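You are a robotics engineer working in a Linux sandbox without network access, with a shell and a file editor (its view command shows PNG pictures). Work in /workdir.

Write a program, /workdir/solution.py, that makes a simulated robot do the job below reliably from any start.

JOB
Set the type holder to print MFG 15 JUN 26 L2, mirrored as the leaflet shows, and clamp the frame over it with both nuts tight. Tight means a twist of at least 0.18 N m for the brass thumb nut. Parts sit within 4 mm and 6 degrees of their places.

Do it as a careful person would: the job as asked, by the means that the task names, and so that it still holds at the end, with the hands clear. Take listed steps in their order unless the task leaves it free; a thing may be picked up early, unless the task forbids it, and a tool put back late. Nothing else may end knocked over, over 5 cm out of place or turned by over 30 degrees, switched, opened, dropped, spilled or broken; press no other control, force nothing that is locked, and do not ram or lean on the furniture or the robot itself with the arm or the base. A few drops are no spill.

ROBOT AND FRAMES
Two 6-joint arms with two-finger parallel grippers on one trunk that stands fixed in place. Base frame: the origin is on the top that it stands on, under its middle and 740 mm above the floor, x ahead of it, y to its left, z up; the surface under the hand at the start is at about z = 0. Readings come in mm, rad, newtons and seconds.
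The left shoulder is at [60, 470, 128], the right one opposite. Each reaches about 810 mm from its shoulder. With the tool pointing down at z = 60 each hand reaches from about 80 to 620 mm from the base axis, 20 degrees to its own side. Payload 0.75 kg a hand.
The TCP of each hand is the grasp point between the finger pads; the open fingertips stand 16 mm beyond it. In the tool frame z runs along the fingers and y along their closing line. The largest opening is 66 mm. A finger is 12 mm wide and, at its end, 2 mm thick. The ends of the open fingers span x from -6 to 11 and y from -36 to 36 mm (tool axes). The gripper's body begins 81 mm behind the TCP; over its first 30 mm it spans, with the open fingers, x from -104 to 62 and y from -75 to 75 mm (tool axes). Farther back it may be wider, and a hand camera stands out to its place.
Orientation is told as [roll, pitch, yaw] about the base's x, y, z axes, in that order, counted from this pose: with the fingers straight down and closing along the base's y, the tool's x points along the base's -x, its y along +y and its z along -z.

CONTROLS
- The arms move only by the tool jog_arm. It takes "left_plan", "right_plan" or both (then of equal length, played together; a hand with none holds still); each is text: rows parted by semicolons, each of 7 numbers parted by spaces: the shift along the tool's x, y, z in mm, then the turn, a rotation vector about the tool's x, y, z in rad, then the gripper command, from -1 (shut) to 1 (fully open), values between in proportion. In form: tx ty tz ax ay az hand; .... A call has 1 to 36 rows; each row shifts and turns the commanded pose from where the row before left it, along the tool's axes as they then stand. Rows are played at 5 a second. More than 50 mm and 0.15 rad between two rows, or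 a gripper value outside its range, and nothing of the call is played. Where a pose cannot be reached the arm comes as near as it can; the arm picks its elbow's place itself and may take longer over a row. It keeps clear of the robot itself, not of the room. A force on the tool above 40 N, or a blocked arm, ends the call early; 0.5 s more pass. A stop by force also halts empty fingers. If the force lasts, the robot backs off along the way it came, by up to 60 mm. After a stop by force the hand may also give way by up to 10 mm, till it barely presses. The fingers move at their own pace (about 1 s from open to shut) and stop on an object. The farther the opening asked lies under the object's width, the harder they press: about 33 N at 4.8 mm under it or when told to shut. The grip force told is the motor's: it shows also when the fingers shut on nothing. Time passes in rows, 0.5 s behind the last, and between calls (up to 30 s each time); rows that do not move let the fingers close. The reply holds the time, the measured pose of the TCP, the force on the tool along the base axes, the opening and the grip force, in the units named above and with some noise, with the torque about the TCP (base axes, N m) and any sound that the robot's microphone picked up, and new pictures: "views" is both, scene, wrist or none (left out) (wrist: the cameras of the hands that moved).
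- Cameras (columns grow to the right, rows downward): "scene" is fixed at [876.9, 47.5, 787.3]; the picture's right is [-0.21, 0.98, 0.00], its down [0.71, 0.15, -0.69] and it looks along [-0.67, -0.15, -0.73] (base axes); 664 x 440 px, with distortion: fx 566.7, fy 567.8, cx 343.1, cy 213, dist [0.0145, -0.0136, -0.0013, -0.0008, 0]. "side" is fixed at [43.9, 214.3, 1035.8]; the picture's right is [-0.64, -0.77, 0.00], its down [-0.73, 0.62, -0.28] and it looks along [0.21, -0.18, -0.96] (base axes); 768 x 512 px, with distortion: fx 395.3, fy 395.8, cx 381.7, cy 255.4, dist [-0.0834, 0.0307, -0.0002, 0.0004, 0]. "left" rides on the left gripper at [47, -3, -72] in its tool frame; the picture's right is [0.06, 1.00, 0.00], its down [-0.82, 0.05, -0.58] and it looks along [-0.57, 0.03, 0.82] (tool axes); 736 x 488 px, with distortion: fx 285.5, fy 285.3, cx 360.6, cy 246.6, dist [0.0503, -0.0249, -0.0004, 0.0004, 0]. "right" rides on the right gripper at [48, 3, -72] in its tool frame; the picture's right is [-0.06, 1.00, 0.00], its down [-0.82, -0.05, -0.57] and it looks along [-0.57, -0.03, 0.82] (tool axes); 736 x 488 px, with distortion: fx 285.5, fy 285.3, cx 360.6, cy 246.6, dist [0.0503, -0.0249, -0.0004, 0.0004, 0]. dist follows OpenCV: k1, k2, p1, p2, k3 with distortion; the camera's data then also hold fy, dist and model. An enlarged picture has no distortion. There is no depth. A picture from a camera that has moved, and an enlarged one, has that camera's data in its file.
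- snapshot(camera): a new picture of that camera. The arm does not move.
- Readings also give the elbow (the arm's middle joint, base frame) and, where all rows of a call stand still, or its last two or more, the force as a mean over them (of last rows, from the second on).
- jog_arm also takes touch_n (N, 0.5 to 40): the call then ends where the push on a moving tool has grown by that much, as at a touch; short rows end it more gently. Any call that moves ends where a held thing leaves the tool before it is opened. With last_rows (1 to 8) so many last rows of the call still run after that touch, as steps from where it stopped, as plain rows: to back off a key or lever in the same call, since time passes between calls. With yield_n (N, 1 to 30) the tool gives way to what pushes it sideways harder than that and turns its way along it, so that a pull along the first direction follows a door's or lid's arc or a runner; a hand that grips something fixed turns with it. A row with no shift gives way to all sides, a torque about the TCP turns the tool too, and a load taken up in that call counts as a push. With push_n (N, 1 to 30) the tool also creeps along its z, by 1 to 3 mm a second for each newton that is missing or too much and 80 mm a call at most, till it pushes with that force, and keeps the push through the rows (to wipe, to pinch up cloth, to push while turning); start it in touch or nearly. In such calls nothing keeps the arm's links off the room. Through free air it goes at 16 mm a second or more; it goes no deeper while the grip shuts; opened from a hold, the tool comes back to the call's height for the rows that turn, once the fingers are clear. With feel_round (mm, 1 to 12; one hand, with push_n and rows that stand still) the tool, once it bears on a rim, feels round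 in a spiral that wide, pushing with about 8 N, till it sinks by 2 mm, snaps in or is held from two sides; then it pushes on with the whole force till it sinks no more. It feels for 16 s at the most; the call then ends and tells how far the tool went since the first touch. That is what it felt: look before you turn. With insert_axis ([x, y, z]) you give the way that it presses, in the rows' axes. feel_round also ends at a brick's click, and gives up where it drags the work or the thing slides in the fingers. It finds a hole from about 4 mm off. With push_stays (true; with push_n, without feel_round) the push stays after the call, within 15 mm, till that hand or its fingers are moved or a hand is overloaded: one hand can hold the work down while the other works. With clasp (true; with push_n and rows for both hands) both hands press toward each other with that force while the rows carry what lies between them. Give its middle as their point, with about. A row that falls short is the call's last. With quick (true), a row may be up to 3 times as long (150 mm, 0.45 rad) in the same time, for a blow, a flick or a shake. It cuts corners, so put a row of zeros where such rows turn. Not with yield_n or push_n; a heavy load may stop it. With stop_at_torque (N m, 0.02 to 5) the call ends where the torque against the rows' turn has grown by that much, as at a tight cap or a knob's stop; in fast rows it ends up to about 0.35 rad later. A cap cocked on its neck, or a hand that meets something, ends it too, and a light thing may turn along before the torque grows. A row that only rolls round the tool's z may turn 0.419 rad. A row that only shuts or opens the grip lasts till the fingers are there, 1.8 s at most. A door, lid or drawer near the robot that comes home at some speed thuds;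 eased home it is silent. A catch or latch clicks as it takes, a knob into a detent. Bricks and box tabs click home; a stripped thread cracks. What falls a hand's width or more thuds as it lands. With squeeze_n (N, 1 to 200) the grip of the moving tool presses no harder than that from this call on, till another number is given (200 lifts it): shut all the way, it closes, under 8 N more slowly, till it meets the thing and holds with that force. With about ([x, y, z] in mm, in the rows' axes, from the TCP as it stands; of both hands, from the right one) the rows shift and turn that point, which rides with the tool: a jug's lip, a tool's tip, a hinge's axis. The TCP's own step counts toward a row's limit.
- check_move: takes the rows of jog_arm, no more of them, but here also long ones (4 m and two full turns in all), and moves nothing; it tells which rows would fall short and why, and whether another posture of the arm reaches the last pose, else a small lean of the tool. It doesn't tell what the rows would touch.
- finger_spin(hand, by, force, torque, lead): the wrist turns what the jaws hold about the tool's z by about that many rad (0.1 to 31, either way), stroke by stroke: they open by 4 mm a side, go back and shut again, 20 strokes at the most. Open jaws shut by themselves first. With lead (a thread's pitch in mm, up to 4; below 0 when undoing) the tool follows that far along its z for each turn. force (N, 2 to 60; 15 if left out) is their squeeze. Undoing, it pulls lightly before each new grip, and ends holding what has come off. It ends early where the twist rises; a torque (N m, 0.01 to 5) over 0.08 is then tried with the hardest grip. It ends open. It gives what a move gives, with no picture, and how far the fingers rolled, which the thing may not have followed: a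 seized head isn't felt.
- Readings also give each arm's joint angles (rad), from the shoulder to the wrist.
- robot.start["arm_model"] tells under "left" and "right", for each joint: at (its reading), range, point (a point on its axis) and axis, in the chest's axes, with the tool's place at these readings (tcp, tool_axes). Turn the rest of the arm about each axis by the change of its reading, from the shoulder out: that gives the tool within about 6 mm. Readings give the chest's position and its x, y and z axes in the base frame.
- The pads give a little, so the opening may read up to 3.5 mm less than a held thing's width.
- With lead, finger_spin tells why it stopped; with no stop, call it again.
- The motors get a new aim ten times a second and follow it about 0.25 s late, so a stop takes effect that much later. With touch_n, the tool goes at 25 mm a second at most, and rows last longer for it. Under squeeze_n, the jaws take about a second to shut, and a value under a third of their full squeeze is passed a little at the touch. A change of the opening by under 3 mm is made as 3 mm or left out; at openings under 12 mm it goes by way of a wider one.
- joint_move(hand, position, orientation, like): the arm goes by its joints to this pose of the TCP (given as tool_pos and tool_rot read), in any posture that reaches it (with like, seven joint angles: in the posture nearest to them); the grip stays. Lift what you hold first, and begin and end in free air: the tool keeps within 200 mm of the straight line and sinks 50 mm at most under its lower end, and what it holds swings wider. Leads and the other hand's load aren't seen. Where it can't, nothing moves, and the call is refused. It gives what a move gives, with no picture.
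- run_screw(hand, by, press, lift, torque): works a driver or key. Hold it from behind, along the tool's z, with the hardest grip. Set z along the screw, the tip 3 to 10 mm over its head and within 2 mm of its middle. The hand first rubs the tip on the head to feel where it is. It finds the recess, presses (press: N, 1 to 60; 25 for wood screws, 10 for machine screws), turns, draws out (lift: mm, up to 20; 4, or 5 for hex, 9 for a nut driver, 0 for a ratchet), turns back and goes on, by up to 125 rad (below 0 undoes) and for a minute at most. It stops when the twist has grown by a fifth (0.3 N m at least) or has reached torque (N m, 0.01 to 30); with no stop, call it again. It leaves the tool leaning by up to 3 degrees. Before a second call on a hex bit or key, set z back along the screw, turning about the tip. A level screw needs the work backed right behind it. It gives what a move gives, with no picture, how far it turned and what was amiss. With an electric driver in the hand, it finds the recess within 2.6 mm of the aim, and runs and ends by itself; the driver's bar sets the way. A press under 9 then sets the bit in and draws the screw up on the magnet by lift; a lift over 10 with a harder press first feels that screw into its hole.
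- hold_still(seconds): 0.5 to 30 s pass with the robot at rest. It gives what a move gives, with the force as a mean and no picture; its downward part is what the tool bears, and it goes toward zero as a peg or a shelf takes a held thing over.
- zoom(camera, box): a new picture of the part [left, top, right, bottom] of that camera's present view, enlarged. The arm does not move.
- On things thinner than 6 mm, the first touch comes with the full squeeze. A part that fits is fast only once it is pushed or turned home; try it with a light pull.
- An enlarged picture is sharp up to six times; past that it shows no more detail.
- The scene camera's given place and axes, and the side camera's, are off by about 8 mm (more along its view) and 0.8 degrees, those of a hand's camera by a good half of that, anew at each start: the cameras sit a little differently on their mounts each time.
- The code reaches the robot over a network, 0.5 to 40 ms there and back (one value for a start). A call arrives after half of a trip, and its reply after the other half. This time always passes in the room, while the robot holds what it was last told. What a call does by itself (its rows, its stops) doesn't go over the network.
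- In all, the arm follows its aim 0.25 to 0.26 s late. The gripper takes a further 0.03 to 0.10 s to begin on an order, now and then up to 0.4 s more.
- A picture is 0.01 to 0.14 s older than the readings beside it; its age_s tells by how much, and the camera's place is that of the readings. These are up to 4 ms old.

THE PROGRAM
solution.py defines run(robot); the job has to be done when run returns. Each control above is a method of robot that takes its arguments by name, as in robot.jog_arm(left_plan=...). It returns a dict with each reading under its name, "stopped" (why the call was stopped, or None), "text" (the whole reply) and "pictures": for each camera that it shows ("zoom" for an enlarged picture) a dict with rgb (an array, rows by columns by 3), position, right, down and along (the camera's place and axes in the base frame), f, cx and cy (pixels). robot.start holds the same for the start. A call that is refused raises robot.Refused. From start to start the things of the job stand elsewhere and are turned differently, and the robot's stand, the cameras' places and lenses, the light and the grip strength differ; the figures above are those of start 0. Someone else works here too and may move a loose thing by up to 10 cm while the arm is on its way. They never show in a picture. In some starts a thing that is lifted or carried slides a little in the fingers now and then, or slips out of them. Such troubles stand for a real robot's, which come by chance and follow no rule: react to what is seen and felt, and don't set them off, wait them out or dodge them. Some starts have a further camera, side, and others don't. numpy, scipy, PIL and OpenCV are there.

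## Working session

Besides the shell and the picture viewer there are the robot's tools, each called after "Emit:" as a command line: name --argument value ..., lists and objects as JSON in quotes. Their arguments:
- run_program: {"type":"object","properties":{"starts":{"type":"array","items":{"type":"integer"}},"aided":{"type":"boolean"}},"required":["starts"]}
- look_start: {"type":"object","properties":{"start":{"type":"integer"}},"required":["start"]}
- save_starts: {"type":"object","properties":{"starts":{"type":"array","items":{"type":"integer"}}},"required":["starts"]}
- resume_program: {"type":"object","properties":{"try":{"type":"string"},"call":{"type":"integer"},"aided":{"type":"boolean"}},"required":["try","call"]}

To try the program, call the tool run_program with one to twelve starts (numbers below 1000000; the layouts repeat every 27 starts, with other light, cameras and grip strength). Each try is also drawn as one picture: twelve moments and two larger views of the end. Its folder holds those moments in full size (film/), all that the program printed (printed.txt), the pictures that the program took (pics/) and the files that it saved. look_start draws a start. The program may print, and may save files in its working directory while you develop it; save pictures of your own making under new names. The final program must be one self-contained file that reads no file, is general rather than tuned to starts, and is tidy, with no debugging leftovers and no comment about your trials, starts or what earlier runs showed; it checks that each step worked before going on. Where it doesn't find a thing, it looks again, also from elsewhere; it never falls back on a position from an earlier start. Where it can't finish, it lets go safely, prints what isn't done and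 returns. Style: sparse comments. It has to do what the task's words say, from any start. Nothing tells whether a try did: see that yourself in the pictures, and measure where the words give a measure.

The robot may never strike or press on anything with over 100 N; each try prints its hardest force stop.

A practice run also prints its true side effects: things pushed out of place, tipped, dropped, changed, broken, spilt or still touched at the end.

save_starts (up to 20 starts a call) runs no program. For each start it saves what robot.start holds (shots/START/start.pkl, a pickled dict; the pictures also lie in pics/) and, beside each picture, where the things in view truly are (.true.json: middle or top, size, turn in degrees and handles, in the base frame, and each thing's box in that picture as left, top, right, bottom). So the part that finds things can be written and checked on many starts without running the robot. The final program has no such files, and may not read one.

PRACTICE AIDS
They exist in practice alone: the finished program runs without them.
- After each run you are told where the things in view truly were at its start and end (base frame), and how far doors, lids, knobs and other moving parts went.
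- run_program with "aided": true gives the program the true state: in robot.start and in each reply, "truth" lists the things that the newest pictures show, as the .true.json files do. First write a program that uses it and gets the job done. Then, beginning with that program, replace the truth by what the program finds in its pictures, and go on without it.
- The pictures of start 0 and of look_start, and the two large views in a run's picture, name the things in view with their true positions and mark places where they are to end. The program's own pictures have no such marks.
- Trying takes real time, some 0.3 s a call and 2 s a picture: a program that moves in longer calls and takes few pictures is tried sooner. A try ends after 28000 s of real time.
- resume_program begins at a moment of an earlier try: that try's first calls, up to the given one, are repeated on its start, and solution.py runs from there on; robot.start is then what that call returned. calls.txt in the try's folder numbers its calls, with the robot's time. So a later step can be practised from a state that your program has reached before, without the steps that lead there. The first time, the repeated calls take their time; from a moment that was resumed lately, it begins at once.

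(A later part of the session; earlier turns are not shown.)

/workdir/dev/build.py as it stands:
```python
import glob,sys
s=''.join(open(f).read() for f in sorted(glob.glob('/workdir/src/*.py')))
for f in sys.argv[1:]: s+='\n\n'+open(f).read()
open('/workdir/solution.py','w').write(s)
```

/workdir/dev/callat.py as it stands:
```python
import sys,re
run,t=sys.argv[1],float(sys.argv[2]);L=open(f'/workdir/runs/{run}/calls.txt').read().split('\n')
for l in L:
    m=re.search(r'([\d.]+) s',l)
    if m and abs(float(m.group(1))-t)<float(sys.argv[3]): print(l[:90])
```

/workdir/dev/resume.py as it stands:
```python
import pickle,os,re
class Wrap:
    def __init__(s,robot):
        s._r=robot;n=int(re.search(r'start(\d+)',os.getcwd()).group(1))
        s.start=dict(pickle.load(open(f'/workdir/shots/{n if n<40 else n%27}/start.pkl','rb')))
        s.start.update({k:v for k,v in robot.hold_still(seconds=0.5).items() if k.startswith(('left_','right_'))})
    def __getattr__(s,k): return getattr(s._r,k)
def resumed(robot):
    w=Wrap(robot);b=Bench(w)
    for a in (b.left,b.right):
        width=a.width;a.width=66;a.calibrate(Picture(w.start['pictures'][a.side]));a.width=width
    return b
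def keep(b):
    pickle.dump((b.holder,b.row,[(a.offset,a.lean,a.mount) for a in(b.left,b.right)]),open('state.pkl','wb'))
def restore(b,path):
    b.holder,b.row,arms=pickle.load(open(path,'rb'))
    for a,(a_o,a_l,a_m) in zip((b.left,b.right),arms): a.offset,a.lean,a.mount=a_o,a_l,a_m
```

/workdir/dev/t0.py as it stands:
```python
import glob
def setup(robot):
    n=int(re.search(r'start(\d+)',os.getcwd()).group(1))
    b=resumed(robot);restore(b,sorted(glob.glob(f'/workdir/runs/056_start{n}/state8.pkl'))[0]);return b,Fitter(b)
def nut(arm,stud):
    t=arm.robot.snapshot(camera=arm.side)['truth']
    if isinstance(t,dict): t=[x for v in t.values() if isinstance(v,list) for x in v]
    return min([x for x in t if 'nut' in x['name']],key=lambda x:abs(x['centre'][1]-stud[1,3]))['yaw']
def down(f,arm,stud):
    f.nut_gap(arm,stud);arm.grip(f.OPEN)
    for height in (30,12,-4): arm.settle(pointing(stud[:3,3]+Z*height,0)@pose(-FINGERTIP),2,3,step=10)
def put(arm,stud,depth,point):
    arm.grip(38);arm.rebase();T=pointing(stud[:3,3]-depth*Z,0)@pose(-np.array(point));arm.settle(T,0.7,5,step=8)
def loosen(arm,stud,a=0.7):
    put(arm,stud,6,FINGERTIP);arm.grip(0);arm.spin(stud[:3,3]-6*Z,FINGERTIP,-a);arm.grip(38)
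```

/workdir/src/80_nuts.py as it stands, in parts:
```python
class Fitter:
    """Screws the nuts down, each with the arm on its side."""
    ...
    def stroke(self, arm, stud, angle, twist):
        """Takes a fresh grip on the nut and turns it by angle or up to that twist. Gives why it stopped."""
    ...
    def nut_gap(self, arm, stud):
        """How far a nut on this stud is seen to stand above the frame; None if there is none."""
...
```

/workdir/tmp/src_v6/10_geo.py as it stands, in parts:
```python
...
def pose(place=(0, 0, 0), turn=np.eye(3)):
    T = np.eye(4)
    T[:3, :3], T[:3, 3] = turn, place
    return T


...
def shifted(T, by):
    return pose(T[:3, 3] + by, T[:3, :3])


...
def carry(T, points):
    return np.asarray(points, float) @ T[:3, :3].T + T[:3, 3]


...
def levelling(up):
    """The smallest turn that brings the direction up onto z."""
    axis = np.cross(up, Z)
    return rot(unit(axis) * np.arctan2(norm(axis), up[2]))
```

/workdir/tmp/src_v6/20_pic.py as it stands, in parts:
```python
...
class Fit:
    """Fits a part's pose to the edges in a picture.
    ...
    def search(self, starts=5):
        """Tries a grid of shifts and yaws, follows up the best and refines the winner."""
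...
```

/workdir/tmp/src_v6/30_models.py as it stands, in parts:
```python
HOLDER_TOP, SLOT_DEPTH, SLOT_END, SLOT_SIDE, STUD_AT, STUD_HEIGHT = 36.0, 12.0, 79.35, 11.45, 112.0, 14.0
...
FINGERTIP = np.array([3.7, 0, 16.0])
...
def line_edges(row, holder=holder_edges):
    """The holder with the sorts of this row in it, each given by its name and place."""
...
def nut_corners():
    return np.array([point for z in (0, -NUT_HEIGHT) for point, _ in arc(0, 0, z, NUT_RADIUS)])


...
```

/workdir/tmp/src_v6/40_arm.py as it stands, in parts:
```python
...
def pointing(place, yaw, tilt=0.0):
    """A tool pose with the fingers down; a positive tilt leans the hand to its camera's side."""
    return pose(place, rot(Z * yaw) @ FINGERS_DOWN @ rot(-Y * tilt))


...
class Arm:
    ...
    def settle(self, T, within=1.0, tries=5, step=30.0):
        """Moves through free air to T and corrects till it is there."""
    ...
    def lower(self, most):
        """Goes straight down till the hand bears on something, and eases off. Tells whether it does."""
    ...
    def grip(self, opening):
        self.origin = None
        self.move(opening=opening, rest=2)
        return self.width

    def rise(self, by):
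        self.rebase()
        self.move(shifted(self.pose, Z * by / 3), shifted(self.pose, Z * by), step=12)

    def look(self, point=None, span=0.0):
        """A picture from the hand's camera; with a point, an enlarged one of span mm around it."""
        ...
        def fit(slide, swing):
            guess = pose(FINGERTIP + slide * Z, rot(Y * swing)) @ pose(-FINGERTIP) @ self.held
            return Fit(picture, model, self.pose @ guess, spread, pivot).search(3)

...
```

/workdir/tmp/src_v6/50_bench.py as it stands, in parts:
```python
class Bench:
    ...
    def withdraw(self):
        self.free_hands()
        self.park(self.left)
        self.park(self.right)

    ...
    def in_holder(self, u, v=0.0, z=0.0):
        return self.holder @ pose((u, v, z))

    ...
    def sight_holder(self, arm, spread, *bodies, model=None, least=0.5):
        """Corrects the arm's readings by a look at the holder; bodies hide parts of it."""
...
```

```bash
cd /workdir && cat src/60_sorts.py
```

```text
class Compositor:
    """Sets the line with the left hand."""

    OPEN, CARRY = 36.0, 100.0
    VIEWS = [(170, 250), (300, 250), (110, 300), (230, 350), (350, 140), (150, 110), (370, 340), (100, 190)]

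    def __init__(self, bench):
        self.bench, self.arm = bench, bench.left
        self.known = []
        self.case_yaw = -np.pi / 2

    def survey(self, x, y):
        arm, zooms = self.arm, []
        picture = self.bench.overview(arm, x, y, 220)
        for middle, _ in red_marks(picture, CASE_FLOOR + SORT_HEIGHT):
            spot = np.r_[middle, CASE_FLOOR + SORT_HEIGHT]
            if len(zooms) < 6 and not any(zoom.shows(zoom.pixels(spot + block(-24, 24, -24, 24, 0, 0))).all() for zoom in zooms):
                zooms.append(self.bench.look_past_holder(arm, spot, 170))
                for sort in find_sorts(zooms[-1]):
                    self.remember(*sort)
        yaws = [yaw_of(T) for name, T, _ in self.known if name != "1"]
        if yaws:
            self.case_yaw = min(yaws, key=lambda yaw: abs(wrap(np.array(yaws) - yaw)).sum())
        return picture

    def standing(self, name):
        seen = [sort for sort in self.known if sort[0] == name]
        return self.facing(name, max(seen, key=lambda sort: sort[2])[1]) if seen else None

    def locate(self, name):
        """Where a sort of that name stands. It looks from more and more places, and at last for one that has fallen."""
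        least, spots = 2 * (self.standing(name) is None), []
        for count, view in enumerate(self.VIEWS):
            if count >= least and self.standing(name) is not None:
                break
            picture = self.survey(*view)
            picture.free = picture.without(*(carry(T, sort_corners(seen)) for seen, T, _ in self.known))
            spots += patches(picture, pale(picture), 20)
        if self.standing(name) is None:
            spots = [spot for spot in spots if all(norm((spot - T[:3, 3])[:2]) > 14 for _, T, _ in self.known)]
            ground = Righter(self.bench, self.arm).rescue(sort_lies(name), spots)
            if ground is not None:
                self.survey(*ground[:2, 3])
        if self.standing(name) is None:
            raise Trouble(f"{name} wasn't found standing")
        return self.standing(name)

    def remember(self, name, T, likeness):
        if not any(norm((T - other)[:2, 3]) < 15 and before > likeness for _, other, before in self.known):
            self.forget(T)
            self.known.append((name, T, likeness))

    def forget(self, T):
        self.known = [sort for sort in self.known if norm((T - sort[1])[:2, 3]) > 15]

    def facing(self, name, T):
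        """The 1 looks the same turned round, so it is taken to stand like the others."""
        turned = name == "1" and abs(wrap(yaw_of(T) - self.case_yaw)) > np.pi / 2
        return T @ flat(0, 0, 0, np.pi * turned)

    @staticmethod
    def hold(name, tilt):
        """The hand's pose in a sort's frame."""
        return pointing((-2.5 if len(name) == 1 else 0, 0, 17), 0, tilt) @ pose(-FINGERTIP)

    def free_end(self):
        name, u = self.bench.row[-1] if self.bench.row else (None, SLOT_END)
        return u - (sort_width(name) / 2 if name else 0)

    def measure(self, name, guess, spread, span=60):
        picture = self.arm.look(carry(guess, (0, 0, 20)), span)
        return Fit(picture, sort_edges(name), guess, spread, (0, 0, 24)).search(3)

    def pick(self, name, rough, hold):
        arm = self.arm
        arm.opening = self.OPEN
        self.bench.travel(arm, shifted(rough @ hold, Z * 60), self.CARRY, within=6)
        picture = arm.look(carry(rough, (0, 0, 25)), 130)
        near = [self.facing(name, T) for seen, T, _ in find_sorts(picture, rough[2, 3] + np.array([0, -10, 10])) if seen == name]
        self.forget(rough)
        T = min(near, key=lambda T: norm((T - rough)[:2, 3]), default=None)
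        if T is None or abs(wrap(yaw_of(T) - yaw_of(rough))) > 0.4:
            raise Trouble(f"{name} isn't where it was")
        fit = Fit(picture, sort_edges(name), T, [3, 3, 5, 0.04, 0.04, 0.06], (0, 0, SORT_HEIGHT)).search(3)
        if fit.score > 0.55:
            T = pose(fit.pose[:3, 3], rot(Z * yaw_of(fit.pose)))
        arm.settle(shifted(T @ hold, Z * 22), 2.5, 2)
        fit = self.measure(name, T, [3, 3, 3, 0.025, 0.025, 0.06])
        if fit.score < 0.55:
            raise Trouble(f"{name} wasn't seen clearly")
        T = arm.level_by(fit.pose, (0, 0, 24))
        self.bench.take(arm, T @ hold, T)
        arm.held[:3, :3] = hold[:3, :3].T
        self.check_held(name, hold)

    def check_held(self, name, hold):
        arm = self.arm
        if not 12.5 < arm.width < 19:
            raise Trouble(f"{name} isn't in the fingers")
        picture = arm.look(carry(arm.load, (0, 0, 19)), 64)
        if arm.measure_load(picture, sort_edges(name), [2, 1, 2, 0.015, 0.08, 0.015], (0, 0, 24)) < 0.45:
            raise Trouble(f"{name} isn't seen in the fingers")
        slide = carry(inv(arm.held), FINGERTIP) - carry(hold, FINGERTIP)
        if abs(slide).max() > 6 or norm(rotvec(arm.held @ hold)) > 0.16:
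            raise Trouble(f"{name} has slid in the fingers")

    def insert(self, name, hold, side):
        """Dips one edge of the foot into the slot, brings it to the wall and rights it on the way down."""
        arm, bench = self.arm, self.bench
        half = sort_width(name) / 2
        home = self.free_end() - half
        last = home - half + SLOT_END < 8
        u = home - (4 if last else 5.5)

        def at(u, inside, depth, roll=0.15):
            edge = bench.in_holder(u, side * (SLOT_SIDE - inside), -depth)
            return edge @ pose(turn=rot(-X * side * roll)) @ pose((0, -side * FOOT_SIDE, 0)) @ inv(arm.held)

        def edge():
            return carry(inv(bench.holder) @ arm.load, (0, side * FOOT_SIDE, 0)) * (1, 1, -1)

        bench.travel(arm, at(u, 3.5, -34), self.CARRY, 8, step=25)
        self.check_held(name, hold)
        bench.sight_holder(arm, 5, carry(arm.load, sort_corners(name)))
        arm.settle(at(u, 3.5, -23), 1.8, 3, step=12)
        arm.settle(at(u, 3.5, -7), 1.8, 2, step=8)
        bench.sight_holder(arm, 1, carry(arm.load, sort_corners(name)))
        arm.settle(at(u, 3.5, -4), 1.5, 3, step=5)
        if last:
            u = home + 0.3
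            arm.move(at(u + 1.5, 3.5, -4), at(u, 3.5, -3), step=2)
        for depth in (3.5, 6, 8):
            arm.move(at(u, 3.5, depth), step=2.5)
            if edge()[2] > 1.8:
                break
        arm.move(at(u, -4, depth), at(u, -4, depth + 3, 0.08), at(u, -2, 10, 0), at(u, 0.45, 14, 0), step=2.5)
        if edge()[2] < SLOT_DEPTH - 2:
            arm.move(at(u, 0.45, 15, 0), at(u - 1, -2, 16, 0), at(u, 2.5, 16, 0), at(u, 0.45, 15, 0), step=2)
        if edge()[2] < SLOT_DEPTH - 2:
            arm.move(at(u, 0.45, -25, 0), step=8)
            return False
        arm.move(at(u, 0.45, 11.5, 0), at(home + 3, 0.45, 11.5, 0), step=2.5)
        u = edge()[0]
        arm.move(at(u, 0.45, 12.5, 0), step=2)
        arm.grip(28)
        arm.rise(45)
        bench.row.append((name, u))
        return True

    def setting_hold(self, name, T):
        """A hold with which the sort can both be taken and be set, if there is one."""
        home = self.bench.in_holder(self.free_end() - sort_width(name) / 2 + 4, 0, -SLOT_DEPTH)
        for bend in (1.1, 0.88):
            for tilt in (0.2, 0.3, 0.1, 0.4, 0.0, 0.5):
                hold = self.hold(name, tilt)
                if self.arm.reaches(home @ hold, bend=bend) and self.bench.can_take(self.arm, T @ hold, self.CARRY):
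                    return hold
        return None

    def restage(self, name, T):
        """Stands a sort that is awkward to take on a bare spot, turned as it will be set."""
        arm, bench = self.arm, self.bench
        holds = [flat(0, 0, 0, turn) @ self.hold(name, tilt)
                 for turn in (0, np.pi) for tilt in (0, -0.15, 0.15, -0.3, 0.3, -0.45, 0.45)]
        spots = np.vstack([bench.bare_spots(bench.overview(arm, x, 230), 42) for x in (130, 330)])
        spots = spots[np.argsort(np.linalg.norm(spots - (220, 200), axis=1))][:120:3]
        for hold in holds:
            if bench.can_take(arm, T @ hold, self.CARRY):
                for spot in spots:
                    stage = flat(*spot, 0, yaw_of(bench.holder))
                    if (bench.clearance(stage @ hold, self.OPEN, 400) > 15 and bench.can_take(arm, stage @ hold, self.CARRY)
                            and self.setting_hold(name, stage) is not None):
                        self.pick(name, T, hold)
                        return bench.put_down(arm, stage @ inv(arm.held), self.CARRY)
        raise Trouble(f"{name} is out of reach")

    def set_sort(self, name):
        arm, bench = self.arm, self.bench
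        arm.opening = self.OPEN
        T = self.locate(name)
        hold = self.setting_hold(name, T)
        if hold is None:
            T = self.restage(name, T)
            hold = self.setting_hold(name, T)
        self.pick(name, T, hold)
        if not any(self.insert(name, hold, side) for side in (1, -1, 1)):
            raise Trouble(f"{name} didn't go into the slot")

    def check_set(self, name):
        """Looks whether the newest sort stands in the slot, and where."""
        arm, bench = self.arm, self.bench
        bench.sight_holder(arm, 2)
        fit = self.measure(name, bench.in_holder(bench.row[-1][1], 0, -SLOT_DEPTH), [2, 0.5, 1, 0.02, 0.02, 0.02])
        bench.row.pop()
        if fit.score < 0.35:
            raise Trouble(f"{name} isn't seen in the slot")
        bench.row.append((name, (inv(bench.holder) @ fit.pose)[0, 3]))

    def step(self, index):
        if len(self.bench.row) == index:
            self.set_sort(LINE[index])
        self.check_set(LINE[index])
```

```bash
cd /workdir && python3 dev/callat.py 067_start143 849 12; python3 dev/callat.py 067_start143 926 4; grep -nE "^(STUD|NUT|FRAME|FINGERTIP|HOLDER|WHEEL|SLOT)" src/30_models.py; for r in runs/067_*; do echo -n "$r "; grep "spin<stroke" $r/log.txt | grep -v " w3[0-9]" | awk '{s=$2; if($0~/STOP/ && !(s in d)){d[s]=1; match($0,/row [0-9]+/); printf "%s:%d+%s ", s, n[s], substr($0,RSTART+4,RLENGTH-4)} n[s]++}'; echo; done
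```

```text
457 840.1 s jog_arm
458 841.2 s jog_arm
459 849.2 s jog_arm
460 850.3 s jog_arm
461 851.6 s jog_arm
462 852.8 s jog_arm
463 854.3 s jog_arm
464 855.4 s jog_arm
465 856.7 s jog_arm
466 857.9 s jog_arm
467 859.8 s jog_arm
468 860.9 s jog_arm
502 922.3 s jog_arm
503 923.7 s jog_arm
504 925.0 s jog_arm
505 926.1 s jog_arm
506 927.2 s jog_arm
507 929.5 s jog_arm
3:HOLDER_TOP, SLOT_DEPTH, SLOT_END, SLOT_SIDE, STUD_AT, STUD_HEIGHT = 36.0, 12.0, 79.35, 11.45, 112.0, 14.0
4:FRAME_THICKNESS, FRAME_RESTING = 5.0, 19.0
5:NUT_RADIUS, NUT_HEIGHT = 13.0, 11.0
9:FINGERTIP = np.array([3.7, 0, 16.0])
258:NUT_FLAT = Lie(placed(nut_edges, pose(Z * NUT_HEIGHT)), (-3, 0, 4.6), 25, 25)
259:NUT_ON_RIM = Lie(wheel_edges, (-1.7, 0, 10.5), 25, NUT_HEIGHT)
runs/067_start130 r:7+20 l:7+25 
runs/067_start131 r:7+15 l:7+21 
runs/067_start132 r:7+16 l:7+23 
runs/067_start133 r:7+16 l:7+23 
runs/067_start134 r:7+19 l:7+23 
runs/067_start135 r:7+15 l:7+24 
runs/067_start137 r:7+14 l:7+21 
runs/067_start139 r:7+20 l:7+24 
runs/067_start140 r:7+31 l:7+23 
runs/067_start142 r:7+17 l:7+19 
runs/067_start143 r:7+15 l:7+20 
runs/067_start144 r:7+21 l:7+24 
```

```bash
cd /workdir && cat > dev/t5.py <<'EOF'
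def run(robot):
    b=resumed(robot);restore(b,'/workdir/runs/067_start143/state8.pkl');f=Fitter(b);arm=b.left
    arm.lean=levelling(-arm.reading[:3,2]);arm.offset=np.array([236.2,51.1,62.7])-arm.reading[:3,3];arm.opening=0
    stud=b.in_holder(-STUD_AT,0,STUD_HEIGHT);print(stud[:3,3],arm.offset,carry(arm.pose,FINGERTIP))
    print(nut(arm,stud));f.turned[arm]=0
    for twist in f.TWISTS+(0.14,0.14):
        s=f.stroke(arm,stud,0.45,twist);m=arm.reply['left_moment'];print(twist,s[:20],m,nut(arm,stud),arm.width)
    arm.look(stud[:3,3],60)
    arm.grip(38);arm.look(stud[:3,3],60);arm.rise(60);before=arm.pose;print(f.nut_gap(arm,stud),arm.offset)
    for height in (30,12,-4): arm.settle(pointing(stud[:3,3]+Z*height,0)@pose(-FINGERTIP),2,3,step=10)
    for twist in f.TWISTS:
        s=f.stroke(arm,stud,0.45,twist);m=arm.reply['left_moment'];print(twist,s[:20],m,nut(arm,stud),arm.width)
    arm.look(stud[:3,3],60)
    arm.grip(38);arm.rise(60)
EOF
python3 dev/build.py dev/resume.py dev/t0.py dev/t5.py dev/debug.py; grep -E "start_thread" runs/067_start143/log.txt | tail -16 | cut -c1-170
```

```text
414 r start_thread<<genexpr> at[ 234.7 -174.5   66.9] miss[-0.4 -0.5 -8.9][-0.7  0.2  0.1] F[  4.6   5.5 -21.8] w23.8 g33 
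415 r start_thread<<genexpr> at[ 234.8 -174.5   66.9] miss[-0.4 -0.7  1. ][-0.   0.   0.2] F[-0.9 -1.3  7.1] w23.8 g33 
643 l travel<start_thread at[258.2  52.6 123.2] miss[-2.2 -3.7  4.4][-0.4  0.3  0.1] F[  3.1 -10.4   0.2] w24.1 g33 
   fit398 sight_holder<start_thread s0.85 n353 d[-0.7 -1.  -1.1][ 0.6 -0.   0.3] e[0.2 0.2 0.3] 
645 l settle<start_thread at[259.6  57.   82.9] miss[ 1.1  1.3 -0.3][-0.1 -0.2 -0.2] F[ 1.3 -0.7  2.8] w24.1 g33 
   fit399 sight_holder<start_thread s0.81 n327 d[-0.  -0.2 -0.2][-0.2 -0.3 -0.3] e[0.1 0.1 0.2] 
   fit400 start_thread<<genexpr> s0.77 n17 d[-0.3  0.5  0. ][0. 0. 0.] e[0.1 0.1 0.3] H:[-112.3    0.5   14. ] [0. 0. 0.]
647 l settle<start_thread at[237.3  56.8  76.2] miss[-1.1  1.2 -3. ][0.4 0.1 0.1] F[  4.5 -10.1  -1.4] w24.1 g33 
648 l settle<start_thread at[237.7  55.7  79.2] miss[-0.7  0.1  0. ][ 0.1 -0.   0.1] F[-1.2  0.  -5.6] w24.1 g33 
649 l settle<start_thread at[240.4  53.9  75.1] miss[ 2.  -1.7  3.4][-0.4  0.2  0.1] F[ 0.1 -1.6  2.2] w24.1 g33 
650 l settle<start_thread at[238.6  57.3  69.6] miss[ 0.2  1.7 -2.1][ 0.2 -0.1 -0.4] F[ 1.7 -2.3  2.2] w24.1 g33 
651 l settle<start_thread at[238.1  56.1  72. ] miss[-0.3  0.5  0.3][0.1 0.1 0. ] F[-2.3  8.4 -1.9] w24.1 g33 
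653 l start_thread<<genexpr> at[238.1  55.2  65.8] miss[-0.3 -0.4  2.6][-0.2 -0.3  0.1] F[ 0.8 -0.4  6.5] w24.1 g33 
660 l spin<start_thread at[233.1  57.2  64.7] miss[-0.6 -1.5  1.5][-0.4 -0.2  0.4] F[ 2.3 -9.6  0. ] w24.1 g33 
662 l start_thread<<genexpr> at[232.8  57.6  66.1] miss[ -0.8  -1.2 -10. ][0.3 0.  0. ] F[  3.2  -7.4 -17.7] w24.1 g33 
663 l start_thread<<genexpr> at[232.8  57.7  66.1] miss[-0.8 -1.  -0.1][-0.2 -0.1 -0. ] F[ 2.7 -7.1  6.5] w24.1 g33 
```

Emit:
resume_program --try "067_start143" --call 459 --aided true

```text
start 143: the program crashed; ended at 928 s after 66 calls; force stops 0; side effects: wj type frame is still touched; wj type nut1 is still touched; picture: runs/068_start143/film.png
truly, at the start (base frame, mm): mfg type middle [224.0, 245.0, 19.0], turned -94.0 degrees; figure one type middle [108.0, 195.0, 19.0], turned -94.0 degrees; figure five type middle [160.0, 133.0, 19.0], turned -94.0 degrees; june type middle [172.0, 306.0, 19.0], turned -94.0 degrees; figure two type middle [116.0, 310.0, 19.0], turned -94.0 degrees; figure six type middle [216.0, 129.0, 19.0], turned -94.0 degrees; letter l type middle [168.0, 249.0, 19.0], turned -94.0 degrees; figure two type middle [220.0, 187.0, 19.0], turned -94.0 degrees; clamp frame middle [268.0, -306.0, 17.0], turned -120.0 degrees; brass thumb nut middle [154.0, 1.0, 6.0], turned -175.0 degrees; brass thumb nut middle [357.0, -94.0, 6.0], turned -69.0 degrees; leaflet middle [529.0, 22.0, 133.0], turned -93.0 degrees; figure three type middle [228.0, 302.0, 19.0], turned -94.0 degrees; type case middle [166.0, 220.0, 6.0], turned -94.0 degrees; july type middle [164.0, 191.0, 19.0], turned -94.0 degrees; frame rest middle [268.0, -306.0, 7.0], turned -120.0 degrees
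truly, at the end (base frame, mm): mfg type middle [235.0, -111.0, 39.0], turned -90.0 degrees; figure one type middle [235.0, -84.0, 39.0], turned -90.0 degrees; figure five type middle [235.0, -70.0, 39.0], turned -90.0 degrees; june type middle [235.0, -45.0, 39.0], turned -90.0 degrees; figure two type middle [235.0, -20.0, 39.0], turned -90.0 degrees; figure six type middle [235.0, -6.0, 39.0], turned -90.0 degrees; letter l type middle [235.0, 8.0, 39.0], turned -90.0 degrees; figure two type middle [235.0, 22.0, 39.0], turned -90.0 degrees; clamp frame middle [235.0, -49.0, 39.0], turned -90.0 degrees; brass thumb nut middle [235.0, 62.0, 47.0], turned 52.0 degrees; brass thumb nut middle [235.0, -162.0, 47.0], turned 14.0 degrees; july type middle [164.0, 191.0, 19.0], turned -94.0 degrees; exp type middle [104.0, 137.0, 19.0], turned -94.0 degrees; type case middle [166.0, 220.0, 6.0], turned -94.0 degrees; figure seven type middle [112.0, 252.0, 19.0], turned -94.0 degrees; figure three type middle [228.0, 302.0, 19.0], turned -94.0 degrees
[235.5  56.2  50. ] [ 0.8 -2.6  1.8] [235.6  54.7  46.7]
173.0
0.3  [-0.09, 0.02, 0.14] 147.0 24.4
0.3  [0.11, 0.14, 0.15] 122.0 24.1
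0.27  [0.03, 0.06, 0.14] 96.0 24.4
0.2  [0.17, 0.21, 0.15] 71.0 24.4
0.2  [0.18, -0.03, 0.12] 45.0 24.1
0.14  [-0.1, 0.13, 0.16] 20.0 24.8
0.14  [0.03, 0.16, 0.14] -5.0 24.1
0.14  [0.28, 0.04, 0.15] -30.0 24.8
0.14  [0.14, 0.14, 0.16] -55.0 24.1
6.138456200096584 [ 2.2 -3.6  8.4]
Traceback (most recent call last):
  File "solution.py", line 2057, in run
    s=f.stroke(arm,stud,0.45,twist);m=arm.reply['left_moment'];print(twist,s[:20],m,nut(arm,stud),arm.width)
  File "solution.py", line 1901, in stroke
    raise Trouble("the nut isn't on its stud")
<run_path>.Trouble: the nut isn't on its stud
```

```bash
cd /workdir && tail -22 runs/068_start143/log.txt | cut -c1-190; ls runs/068_start143/pics runs/068_start143/ov; sed -n 1,110p src/50_bench.py
```

```text
898 l spin<stroke at[232.4  52.5  63.3] miss[-1.1 -0.6  1.3][-0.   0.1 -0.3] F[-3.8  9.  -0.9] w38.0 g0 
899 l stroke<run at[233.3  51.7  63.4] miss[-0.2 -1.4  1.4][-0.2 -0.2  0.2] F[-1.9  7.9 -0.7] w24.8 g32 
902 l spin<stroke at[231.9  52.9  63.3] miss[-0.4 -1.4  1.3][-0.1  0.   0.5] F[ 3.7 -7.3  0. ] w24.8 g33 
903 l stroke<run at[231.9  52.2  63.4] miss[-0.4 -2.1  1.4][-0.3  0.1  0.4] F[ 4.6 -7.7 -1. ] w37.6 g0 
904 l spin<stroke at[234.3  54.1  60.9] miss[ 1.3  0.7 -1.1][ 0.4 -0.1 -0.5] F[-3.5  9.1  0. ] w37.6 g0 
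905 l stroke<run at[234.7  54.1  60.9] miss[ 1.7  0.7 -1.1][ 0.5 -0.1 -0.4] F[-3.5  7.2 -0.2] w24.1 g33 
907 l spin<stroke at[234.3  54.6  60.7] miss[ 2.2 -0.2 -1.3][ 0.3 -0.2  0.3] F[  3.9 -11.8  -1.6] w24.1 g34 
909 l run<<module> at[234.2  55.6  60.6] miss[ 2.1  0.8 -1.4][ 0.2 -0.3 -0.2] F[ 4.5 -9.4 -1.2] w38.0 g0 
911 l rise<run at[233.2  56.  120.5] miss[-1.1  1.  -0.3][ 0.1  0.1 -0. ] F[-1.2  0.9 -4.3] w38.0 g0 
916 l travel<nut_gap at[201.2  55.3 125. ] miss[ 0.7 -0.9  0. ][ 0.   0.2 -0. ] F[ 4.3 -9.8  0.5] w38.0 g0 
   fit7 sight_holder<nut_gap s0.69 n263 d[-0.8 -1.7 -7. ][ 1.  -1.6  0.6] e[0.4 0.4 0.7] 
   fit8 sight_holder<nut_gap s0.86 n233 d[0.1 0.4 0.3][-0.1  0.1 -0. ] e[0.4 0.5 0.5] 
   fit9 find_nuts<nut_gap s0.59 n87 d[-3.1 -1.5  3.6][ 0.  -0.2 -0. ] e[0.2 0.1 0.4] H:[-111.8   -0.2   22.6] [ 0.2 -0.1 90.4]
gap 6.138456200096584
919 l settle<run at[239.8  57.3  95.8] miss[ 0.6  1.1 -0.2][-0.1 -0.1 -0. ] F[-1.1 -1.7  3.6] w38.0 g0 
920 l settle<run at[239.2  57.   79.7] miss[0.  0.8 1.7][ 0.1 -0.1  0.1] F[ 0.5 -0.8  2.9] w38.0 g0 
922 l settle<run at[239.3  55.3  62.9] miss[ 0.1 -0.9  0.9][-0.1 -0.1 -0. ] F[0.4 0.3 5.4] w38.0 g0 
923 l stroke<run at[239.3  55.3  62.8] miss[ 0.1 -0.9  0.8][-0.1 -0.1 -0. ] F[ 1.1 -1.   6.1] w38.0 g0 
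924 l spin<stroke at[237.5  55.3  62.9] miss[-1.5 -2.   0.9][-0.5 -0.1 -0.5] F[ 3.6 -9.4  1.1] w38.3 g1 
925 l settle<stroke at[237.9  56.6  62.7] miss[-1.1 -0.6  0.7][-0.3 -0.1 -0. ] F[-3.2  1.5  4.6] w38.6 g2 
928 l stroke<run at[256.1  68.4  63.6] miss[17.1 11.2  1.6][ 0.8 -0.4  1.6] F[3.8 4.4 9.4] w0.0 g26 
!! the nut isn't on its stud
runs/068_start143/ov:
007.jpg
008.jpg
009.jpg

runs/068_start143/pics:
513_left.json
513_left.png
519_left.json
519_left.png
525_left.json
525_left.png
531_left.json
531_left.png
537_left.json
537_left.png
542_left.json
542_left.png
547_left.json
547_left.png
554_left.json
554_left.png
559_left.json
559_left.png
564_left.json
564_left.png
565_zoom.json
565_zoom.png
567_zoom.json
567_zoom.png
570_left.json
570_left.png
571_left.json
571_left.png
572_zoom.json
572_zoom.png


class Bench:
    """The two arms and what is known of the holder."""

    PARKS = {"left": pointing((250, 330, 240), -0.6), "right": pointing((250, -340, 240), 0.6)}

    def __init__(self, robot):
        self.robot = robot
        self.left, self.right = Arm(robot, "left"), Arm(robot, "right")
        self.holder = None
        self.row = []
        self.rng, self.setbacks, self.problem = np.random.default_rng(0), 0, None

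    def prepare(self):
        for arm in (self.right, self.left):
            seen = arm.calibrate(Picture(self.robot.start["pictures"][arm.side]))
            self.park(arm)
            if seen < 0.85 and arm.calibrate(Picture(self.robot.snapshot(camera=arm.side)["pictures"][arm.side])) < 0.7 > seen:
                raise Trouble(f"the {arm.side} camera doesn't show its fingers")
        self.locate_holder()

    def park(self, arm):
        self.travel(arm, self.PARKS[arm.side], 150, within=30)

    def withdraw(self):
        self.free_hands()
        self.park(self.left)
        self.park(self.right)

    def other(self, arm):
        return self.left if arm is self.right else self.right

    def clear_for(self, arm):
        idle = self.other(arm)
        if norm((idle.pose - self.PARKS[idle.side])[:3, 3]) > 50:
            self.park(idle)

    @staticmethod
    def way(arm, T, height):
        """The stops on the way to T with the TCP at least this high."""
        if norm((T - arm.pose)[:2, 3]) < 20 and norm(rotvec(inv(T) @ arm.pose)) < 0.3:
            return [T]
        return [shifted(P, Z * (height - P[2, 3])) for P in (arm.pose, T) if P[2, 3] < height - 2] + [T]

    def travel(self, arm, T, height, within=3.0, step=30.0):
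        arm.rebase()
        arm.move(*self.way(arm, T, height), step=step)
        if norm((T - arm.pose)[:3, 3]) > within:
            arm.settle(T, within, 3)

    def can_take(self, arm, grasp, height, bend=0.8):
        """Whether the arm can come down to this grasp, with room to spare towards its base."""
        inward = 14 * unit((arm.chain.shoulder - grasp[:3, 3]) * (1, 1, 0)) - 6 * Z
        return (arm.reaches(grasp, shifted(grasp, Z * 60), bend=bend)
                and arm.can_go(*self.way(arm, shifted(grasp, Z * 60), height), shifted(grasp, inward)))

    @staticmethod
    def take(arm, grasp, thing):
        """Comes down to the grasp, shuts the fingers on the thing and lifts it a little."""
        arm.settle(shifted(grasp, Z * 9), 1.5, 2, step=10)
        unloaded = max(arm.force[2], 3)
        for _ in range(3):
            arm.settle(grasp, 1.3, 1, step=6)
            short = (arm.pose - grasp)[2, 3]
            if short > 1.3 and arm.force[2] > unloaded + 7:
                arm.move(shifted(grasp, Z * short), step=3)
                break
        if norm((grasp - arm.pose)[:3, 3] / (3, 3, 7)) > 1:
            raise Trouble("the fingers didn't get to their place")
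        arm.held = inv(arm.pose) @ thing
        arm.held[1, 3] = 0
        arm.grip(0)
        arm.origin = arm.as_read(thing)
        arm.move(shifted(grasp, Z * 14), step=6)

    def put_down(self, arm, grasp, height):
        """Sets the load down with the hand at this pose. Gives the pose in which it was left."""
        self.travel(arm, shifted(grasp, Z * 18), height, step=25)
        if not arm.lower(40):
            raise Trouble("the table wasn't felt")
        landed = arm.load
        arm.grip(arm.opened)
        arm.rise(50)
        return landed

    def free_hands(self):
        """Puts back what a hand still carries, lets go of anything else and lifts the hands."""
        for arm in (self.left, self.right):
            if arm.origin is not None:
                self.put_down(arm, arm.as_true(arm.origin) @ inv(arm.held), 110)
            elif arm.opening == 0:
                arm.grip(arm.opened)
            if arm.pose[2, 3] < 120:
                arm.rise(130 - arm.pose[2, 3])
            if arm.opening < 36:
                arm.grip(36)

    @staticmethod
    def viewpoint(arm, x, y, z):
        """The upright pose nearest to this place that the arm reaches with ease."""
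        inward = unit((arm.chain.shoulder - (x, y, z)) * (1, 1, 0))
        poses = (pointing((x, y, z) + shift * inward, 0) for shift in (*range(0, 200, 15), *range(-20, -160, -20)))
        return next((T for T in poses if arm.reaches(T, bend=0.7)), pointing((x, y, z), 0))

    def overview(self, arm, x, y, z=240):
        self.clear_for(arm)
        x, y = (x, y) + self.rng.uniform(-20, 20, 2) * (self.setbacks > 0)
        self.travel(arm, self.viewpoint(arm, x, y, z), 150, within=20)
        return self.look_past_holder(arm)
```

```bash
cd /workdir && python3 tmp/cat.py tmp/a.png 2 0.9 runs/068_start143/pics/567_zoom.png runs/068_start143/ov/007.jpg runs/068_start143/ov/008.jpg runs/068_start143/ov/009.jpg; sed -n 110,220p src/50_bench.py
```

```text
        return self.look_past_holder(arm)

    def clearance(self, T, opening, wall=np.inf):
        """How far the hand stays from the holder and the mast, and its body from what leans back from x = wall."""
        points = carry(T, hand_points(opening))
        local = abs(carry(inv(self.holder), points))
        local[:, 2] = points[:, 2]
        gaps = [local - size for size in LEDGES] + [abs(local - STUD_AT * X) - (NUT_RADIUS, NUT_RADIUS, 52)]
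        holder = np.linalg.norm(np.maximum(gaps, 0), axis=2).min()
        mast = (np.linalg.norm(points[:, :2], axis=1) - np.where(points[:, 2] < 75, 48, 28)).min()
        body = points[hand_points(opening)[:, 2] < -80]
        return min(holder, mast, (wall + 0.7 * body[:, 2] - body[:, 0]).min())

    @staticmethod
    def wall(picture, T):
        """The x from which on something tall, such as the leaflet, may stand near this place."""
        green, seen = picture.from_above(picture.tint(GREEN), 0, 0.25)
        light, _ = picture.from_above(picture.soft.min(2), 0, 0.25)
        pale = seen & (green < 0.05) & (light > np.median(light[green > 0.1]))
        cells = np.argwhere(cv2.morphologyEx(pale.astype(np.uint8), cv2.MORPH_OPEN, np.ones((7, 7))))[:, ::-1] * 4.0 + TABLE_LOW
        near = cells[(abs(cells[:, 1] - T[1, 3]) < 130) & (cells[:, 0] > 320), 0]
        return max(near.min(initial=min(T[0, 3] + 35, 400)), 330)

    @staticmethod
    def bare_spots(picture, room):
        """Places on the table with so much bare top around them."""
        green, _ = picture.from_above(greenness(picture), 0, 0.5)
        bare = cv2.morphologyEx((green > 0.08).astype(np.uint8), cv2.MORPH_CLOSE, np.ones((2, 2)))
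        distance = 2 * cv2.distanceTransform(np.pad(bare, 1), cv2.DIST_L2, 5)[1:-1, 1:-1]
        return np.argwhere(distance[::5, ::5] > room)[:, ::-1] * 10.0 + TABLE_LOW

    def fixed_pictures(self):
        for camera in ("scene", "side"):
            if camera in self.robot.start["pictures"]:
                yield Picture(self.robot.snapshot(camera=camera)["pictures"][camera])

    def locate_holder(self):
        """Takes the holder's yaw from a fixed camera and its place from the left hand's."""
        arm = self.left
        rough = next(filter(None, map(find_holder, self.fixed_pictures())), None)
        middle = rough.pose[:2, 3] if rough else np.array([240.0, -20.0])
        for aside in ((0, 40), (-50, 60), (60, 60)):
            self.travel(arm, self.viewpoint(arm, *(middle + aside), 200), 200, within=15)
            fit = find_holder(arm.look(), 0.05)
            if fit:
                break
        else:
            raise Trouble("the holder wasn't found")
        level = levelling(fit.pose[:3, 2]) @ fit.pose[:3, :3]
        yaw = yaw_of(rough.pose if rough else level)
        reach = rot(Z * yaw) @ fit.pose[:3, :3].T @ (fit.pose - arm.pose)[:3, 3]
        self.holder = flat(*(arm.pose[:3, 3] + reach)[:2], HOLDER_TOP, yaw)
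        arm.correct(self.holder @ inv(fit.pose))

    def above_holder(self, arm):
        self.clear_for(arm)
        x, y = self.holder[:2, 3]
        self.travel(arm, self.viewpoint(arm, x, y + 0.1 * arm.chain.shoulder[1], 190), 150, within=20)

    def take_bearings(self, arm):
        """Corrects an arm's readings by a look at the holder from well above."""
        self.above_holder(arm)
        self.sight_holder(arm, 12)

    def in_holder(self, u, v=0.0, z=0.0):
        return self.holder @ pose((u, v, z))

    def beside_holder(self, T, size=(126, 36)):
        return bool((abs(carry(inv(self.holder), T[:3, 3])[:2]) > size).any())

    def look_past_holder(self, arm, *zoom):
        picture = arm.look(*zoom)
        picture.free = picture.without(carry(self.holder, block(-126, 126, -40, 40, -36, -28)),
                                       carry(self.holder, block(-126, 126, -22, 22, -28, 18)), grow=0)
        return picture

    def look_past_studs(self, arm, *zoom):
        picture = arm.look(*zoom)
        tops = product((-STUD_AT, STUD_AT), [0], (FRAME_THICKNESS + NUT_HEIGHT, STUD_HEIGHT + NUT_HEIGHT))
        picture.free = picture.without(*(carry(self.in_holder(*top), nut_corners()) for top in tops))
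        return picture

    def row_bodies(self):
        return [carry(self.in_holder(u, 0, -SLOT_DEPTH), sort_corners(name)) for name, u in self.row]

    def sight_holder(self, arm, spread, *bodies, model=None, least=0.5):
        """Corrects the arm's readings by a look at the holder; bodies hide parts of it."""
        picture = arm.look()
        turn = 0.004 + spread / 300
        free = picture.without(*bodies, *([] if model else self.row_bodies()))
        fit = Fit(picture, model or holder_edges, self.holder, [spread, spread, spread, turn, turn, turn],
                  carry(inv(self.holder), arm.pose[:3, 3]), free).search()
        if fit.score < least or fit.count < 40:
            raise Trouble("the holder wasn't seen clearly")
        arm.correct(self.holder @ inv(fit.pose))
        picture.camera = arm.pose @ arm.mount
        return picture

    def read_line(self, arm):
        """Measures where the sorts stand in the slot."""
        picture = arm.look(self.holder[:3, 3], 200)
        seen = Fit(picture, holder_edges, self.holder, [2, 2, 2, 0.01, 0.01, 0.01], free=picture.without(*self.row_bodies()))
        seen = seen.search(2).pose
        for k, (name, u) in enumerate(self.row):
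            fit = Fit(picture, lambda eye: glyph_edges(eye, name), seen @ pose((u, 0, -SLOT_DEPTH)),
                      [1.5, 0.6, 0.2, 0.003, 0.003, 0.02], (0, 0, SORT_HEIGHT)).search(2)
            if fit.score < 0.4:
                raise Trouble(f"{name} isn't seen in the line")
            self.row[k] = name, u + fit.change[0]
```

View /workdir/tmp/a.png

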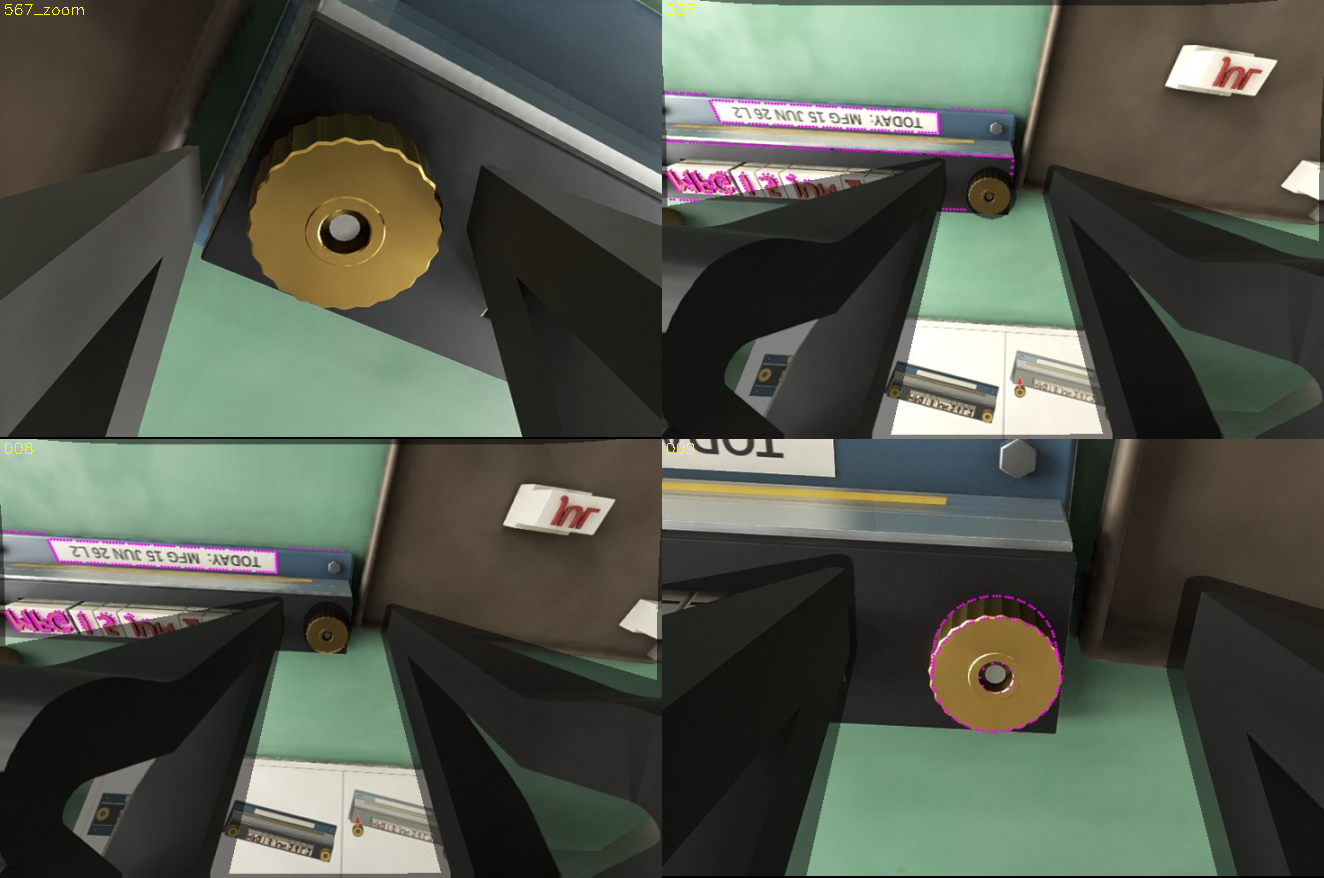

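```bash
cd /workdir && cat > dev/t6.py <<'EOF'
import glob
def run(robot):
    n=int(re.search(r'start(\d+)',os.getcwd()).group(1))
    b=resumed(robot);restore(b,sorted(glob.glob(f'/workdir/runs/0[56][67]_start{n}/state8.pkl'))[0]);f=Fitter(b);print([round(u,1) for _,u in b.row])
    for arm,u in ((b.left,-STUD_AT),(b.right,STUD_AT)):
        stud=b.in_holder(u,0,STUD_HEIGHT);top=stud[:3,3];seat=shifted(stud,Z*2);nutb=carry(seat,nut_corners())
        print(arm.side,'gap',round(f.nut_gap(arm,stud),1),arm.offset)
        for back,h in ((35,75),(50,75),(50,50),(35,50),(22,50),(35,36),(22,36),(45,25)):
            arm.settle(pointing(top+(-back,0,h),0),3,2)
            try:
                b.sight_holder(arm,4,nutb,model=line_edges(b.row,framed_edges));o=arm.offset.copy()
                p=arm.look(top,60);fit=Fit(p,nut_edges,seat,[3,3,4,0.01,0.01,1e-4]).search(3)
                print(back,h,o,'nut',(fit.pose-seat)[:3,3],round(fit.score,2),'=> z by nut',round(o[2]-(fit.pose-seat)[2,3],1))
            except Trouble as e: print(back,h,e)
        arm.grip(44)
        for height in (20,6): arm.settle(pointing(top+Z*height,0)@pose(-FINGERTIP),2,3,step=10)
        arm.lower(25);print('touch: z offset',arm.offset[2]+41-carry(arm.pose,FINGERTIP)[2],arm.force)
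        arm.rise(70)
    b.withdraw()
EOF
python3 dev/build.py dev/resume.py dev/t6.py dev/debug.py; tail -3 runs/067_start143/calls.txt; tail -1 runs/056_start123/calls.txt
```

```text
511 934.1 s zoom
512 937.5 s jog_arm
513 938.5 s jog_arm
540 968.9 s jog_arm
```

Emit:
resume_program --try "067_start143" --call 513

```text
start 143: the program ran to its end; ended at 1003 s after 82 calls; force stops 0; side effects: none; picture: runs/069_start143/film.png
truly, at the start (base frame, mm): mfg type middle [224.0, 245.0, 19.0], turned -94.0 degrees; figure one type middle [108.0, 195.0, 19.0], turned -94.0 degrees; figure five type middle [160.0, 133.0, 19.0], turned -94.0 degrees; june type middle [172.0, 306.0, 19.0], turned -94.0 degrees; figure two type middle [116.0, 310.0, 19.0], turned -94.0 degrees; figure six type middle [216.0, 129.0, 19.0], turned -94.0 degrees; letter l type middle [168.0, 249.0, 19.0], turned -94.0 degrees; figure two type middle [220.0, 187.0, 19.0], turned -94.0 degrees; clamp frame middle [268.0, -306.0, 17.0], turned -120.0 degrees; brass thumb nut middle [154.0, 1.0, 6.0], turned -175.0 degrees; brass thumb nut middle [357.0, -94.0, 6.0], turned -69.0 degrees; leaflet middle [529.0, 22.0, 133.0], turned -93.0 degrees; figure three type middle [228.0, 302.0, 19.0], turned -94.0 degrees; type case middle [166.0, 220.0, 6.0], turned -94.0 degrees; july type middle [164.0, 191.0, 19.0], turned -94.0 degrees; frame rest middle [268.0, -306.0, 7.0], turned -120.0 degrees
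truly, at the end (base frame, mm): mfg type middle [235.0, -111.0, 39.0], turned -90.0 degrees; figure one type middle [235.0, -84.0, 39.0], turned -90.0 degrees; figure five type middle [235.0, -70.0, 39.0], turned -90.0 degrees; june type middle [235.0, -45.0, 39.0], turned -90.0 degrees; figure two type middle [235.0, -20.0, 39.0], turned -90.0 degrees; figure six type middle [235.0, -6.0, 39.0], turned -90.0 degrees; letter l type middle [235.0, 8.0, 39.0], turned -90.0 degrees; figure two type middle [235.0, 22.0, 39.0], turned -90.0 degrees; clamp frame middle [235.0, -49.0, 39.0], turned -90.0 degrees; brass thumb nut middle [235.0, 62.0, 47.0], turned -173.0 degrees; brass thumb nut middle [235.0, -162.0, 47.0], turned 14.0 degrees; figure three type middle [228.0, 302.0, 19.0], turned -94.0 degrees; frame rest middle [269.0, -307.0, 7.0], turned -120.0 degrees; figure seven type middle [112.0, 252.0, 19.0], turned -94.0 degrees; type case middle [166.0, 220.0, 6.0], turned -94.0 degrees; july type middle [164.0, 191.0, 19.0], turned -94.0 degrees
[np.float64(61.3), np.float64(36.2), np.float64(22.3), np.float64(-2.7), np.float64(-27.6), np.float64(-41.6), np.float64(-55.6), np.float64(-70.0)]
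left gap 3.3 [ 1.9 -3.9  5.2]
35 75 [ 1.7 -2.9  4.2] nut [ 0.1 -0.8  2.5] 0.42 => z by nut 1.8
50 75 [ 4.2 -0.7  1.9] nut [0.2 0.1 1. ] 0.38 => z by nut 0.9
50 50 [ 4.8 -0.2  1.3] nut [0.4 0.1 0.2] 0.43 => z by nut 1.1
35 50 [ 4.6 -0.1  0.3] nut [ 1.1  0.  -0.7] 0.45 => z by nut 1.0
22 50 [ 2.9 -1.6  2. ] nut [ 0.7 -0.9  0.6] 0.45 => z by nut 1.4
35 36 [ 4.5 -0.2  0.5] nut [ 1.1  0.  -0.7] 0.43 => z by nut 1.2
22 36 [7.2 0.6 1.3] nut [ 3.4  0.7 -2.3] 0.46 => z by nut 3.5
45 25 [ 6.6  0.8 -0.3] nut [ 2.7 -0.1 -3.1] 0.36 => z by nut 2.8
touch: z offset -1.1942895601203816 [-1.6  4.1 -3.1]
right gap -0.1 [ 3.6 -5.2 -4.2]
35 75 [ 4.1 -5.2 -4.2] nut [ 2.2  0.5 -3.6] 0.44 => z by nut -0.6
50 75 [ 9.1 -4.2  2. ] nut [ 4.  -0.3 -2.1] 0.47 => z by nut 4.0
50 50 [ 4.8 -3.4 -0.2] nut [ 2.9  0.6 -2.5] 0.45 => z by nut 2.2
35 50 [ 7.2 -4.   1.8] nut [ 4.2 -0.1 -1.6] 0.43 => z by nut 3.5
22 50 [10.  -6.  -0.2] nut [ 5.6 -0.8 -3.4] 0.42 => z by nut 3.2
35 36 [ 6.7 -4.5  3.1] nut [ 5.6 -0.5 -2.7] 0.34 => z by nut 5.8
22 36 [ 5.3 -4.6  1.4] nut [ 4.2 -0.7 -1.5] 0.39 => z by nut 2.9
45 25 [ 3.7 -3.4 -0.8] nut [ 3.1  0.8 -2.7] 0.43 => z by nut 1.9
touch: z offset -1.1964494995315036 [-1.4 -2.8 -2.5]
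```

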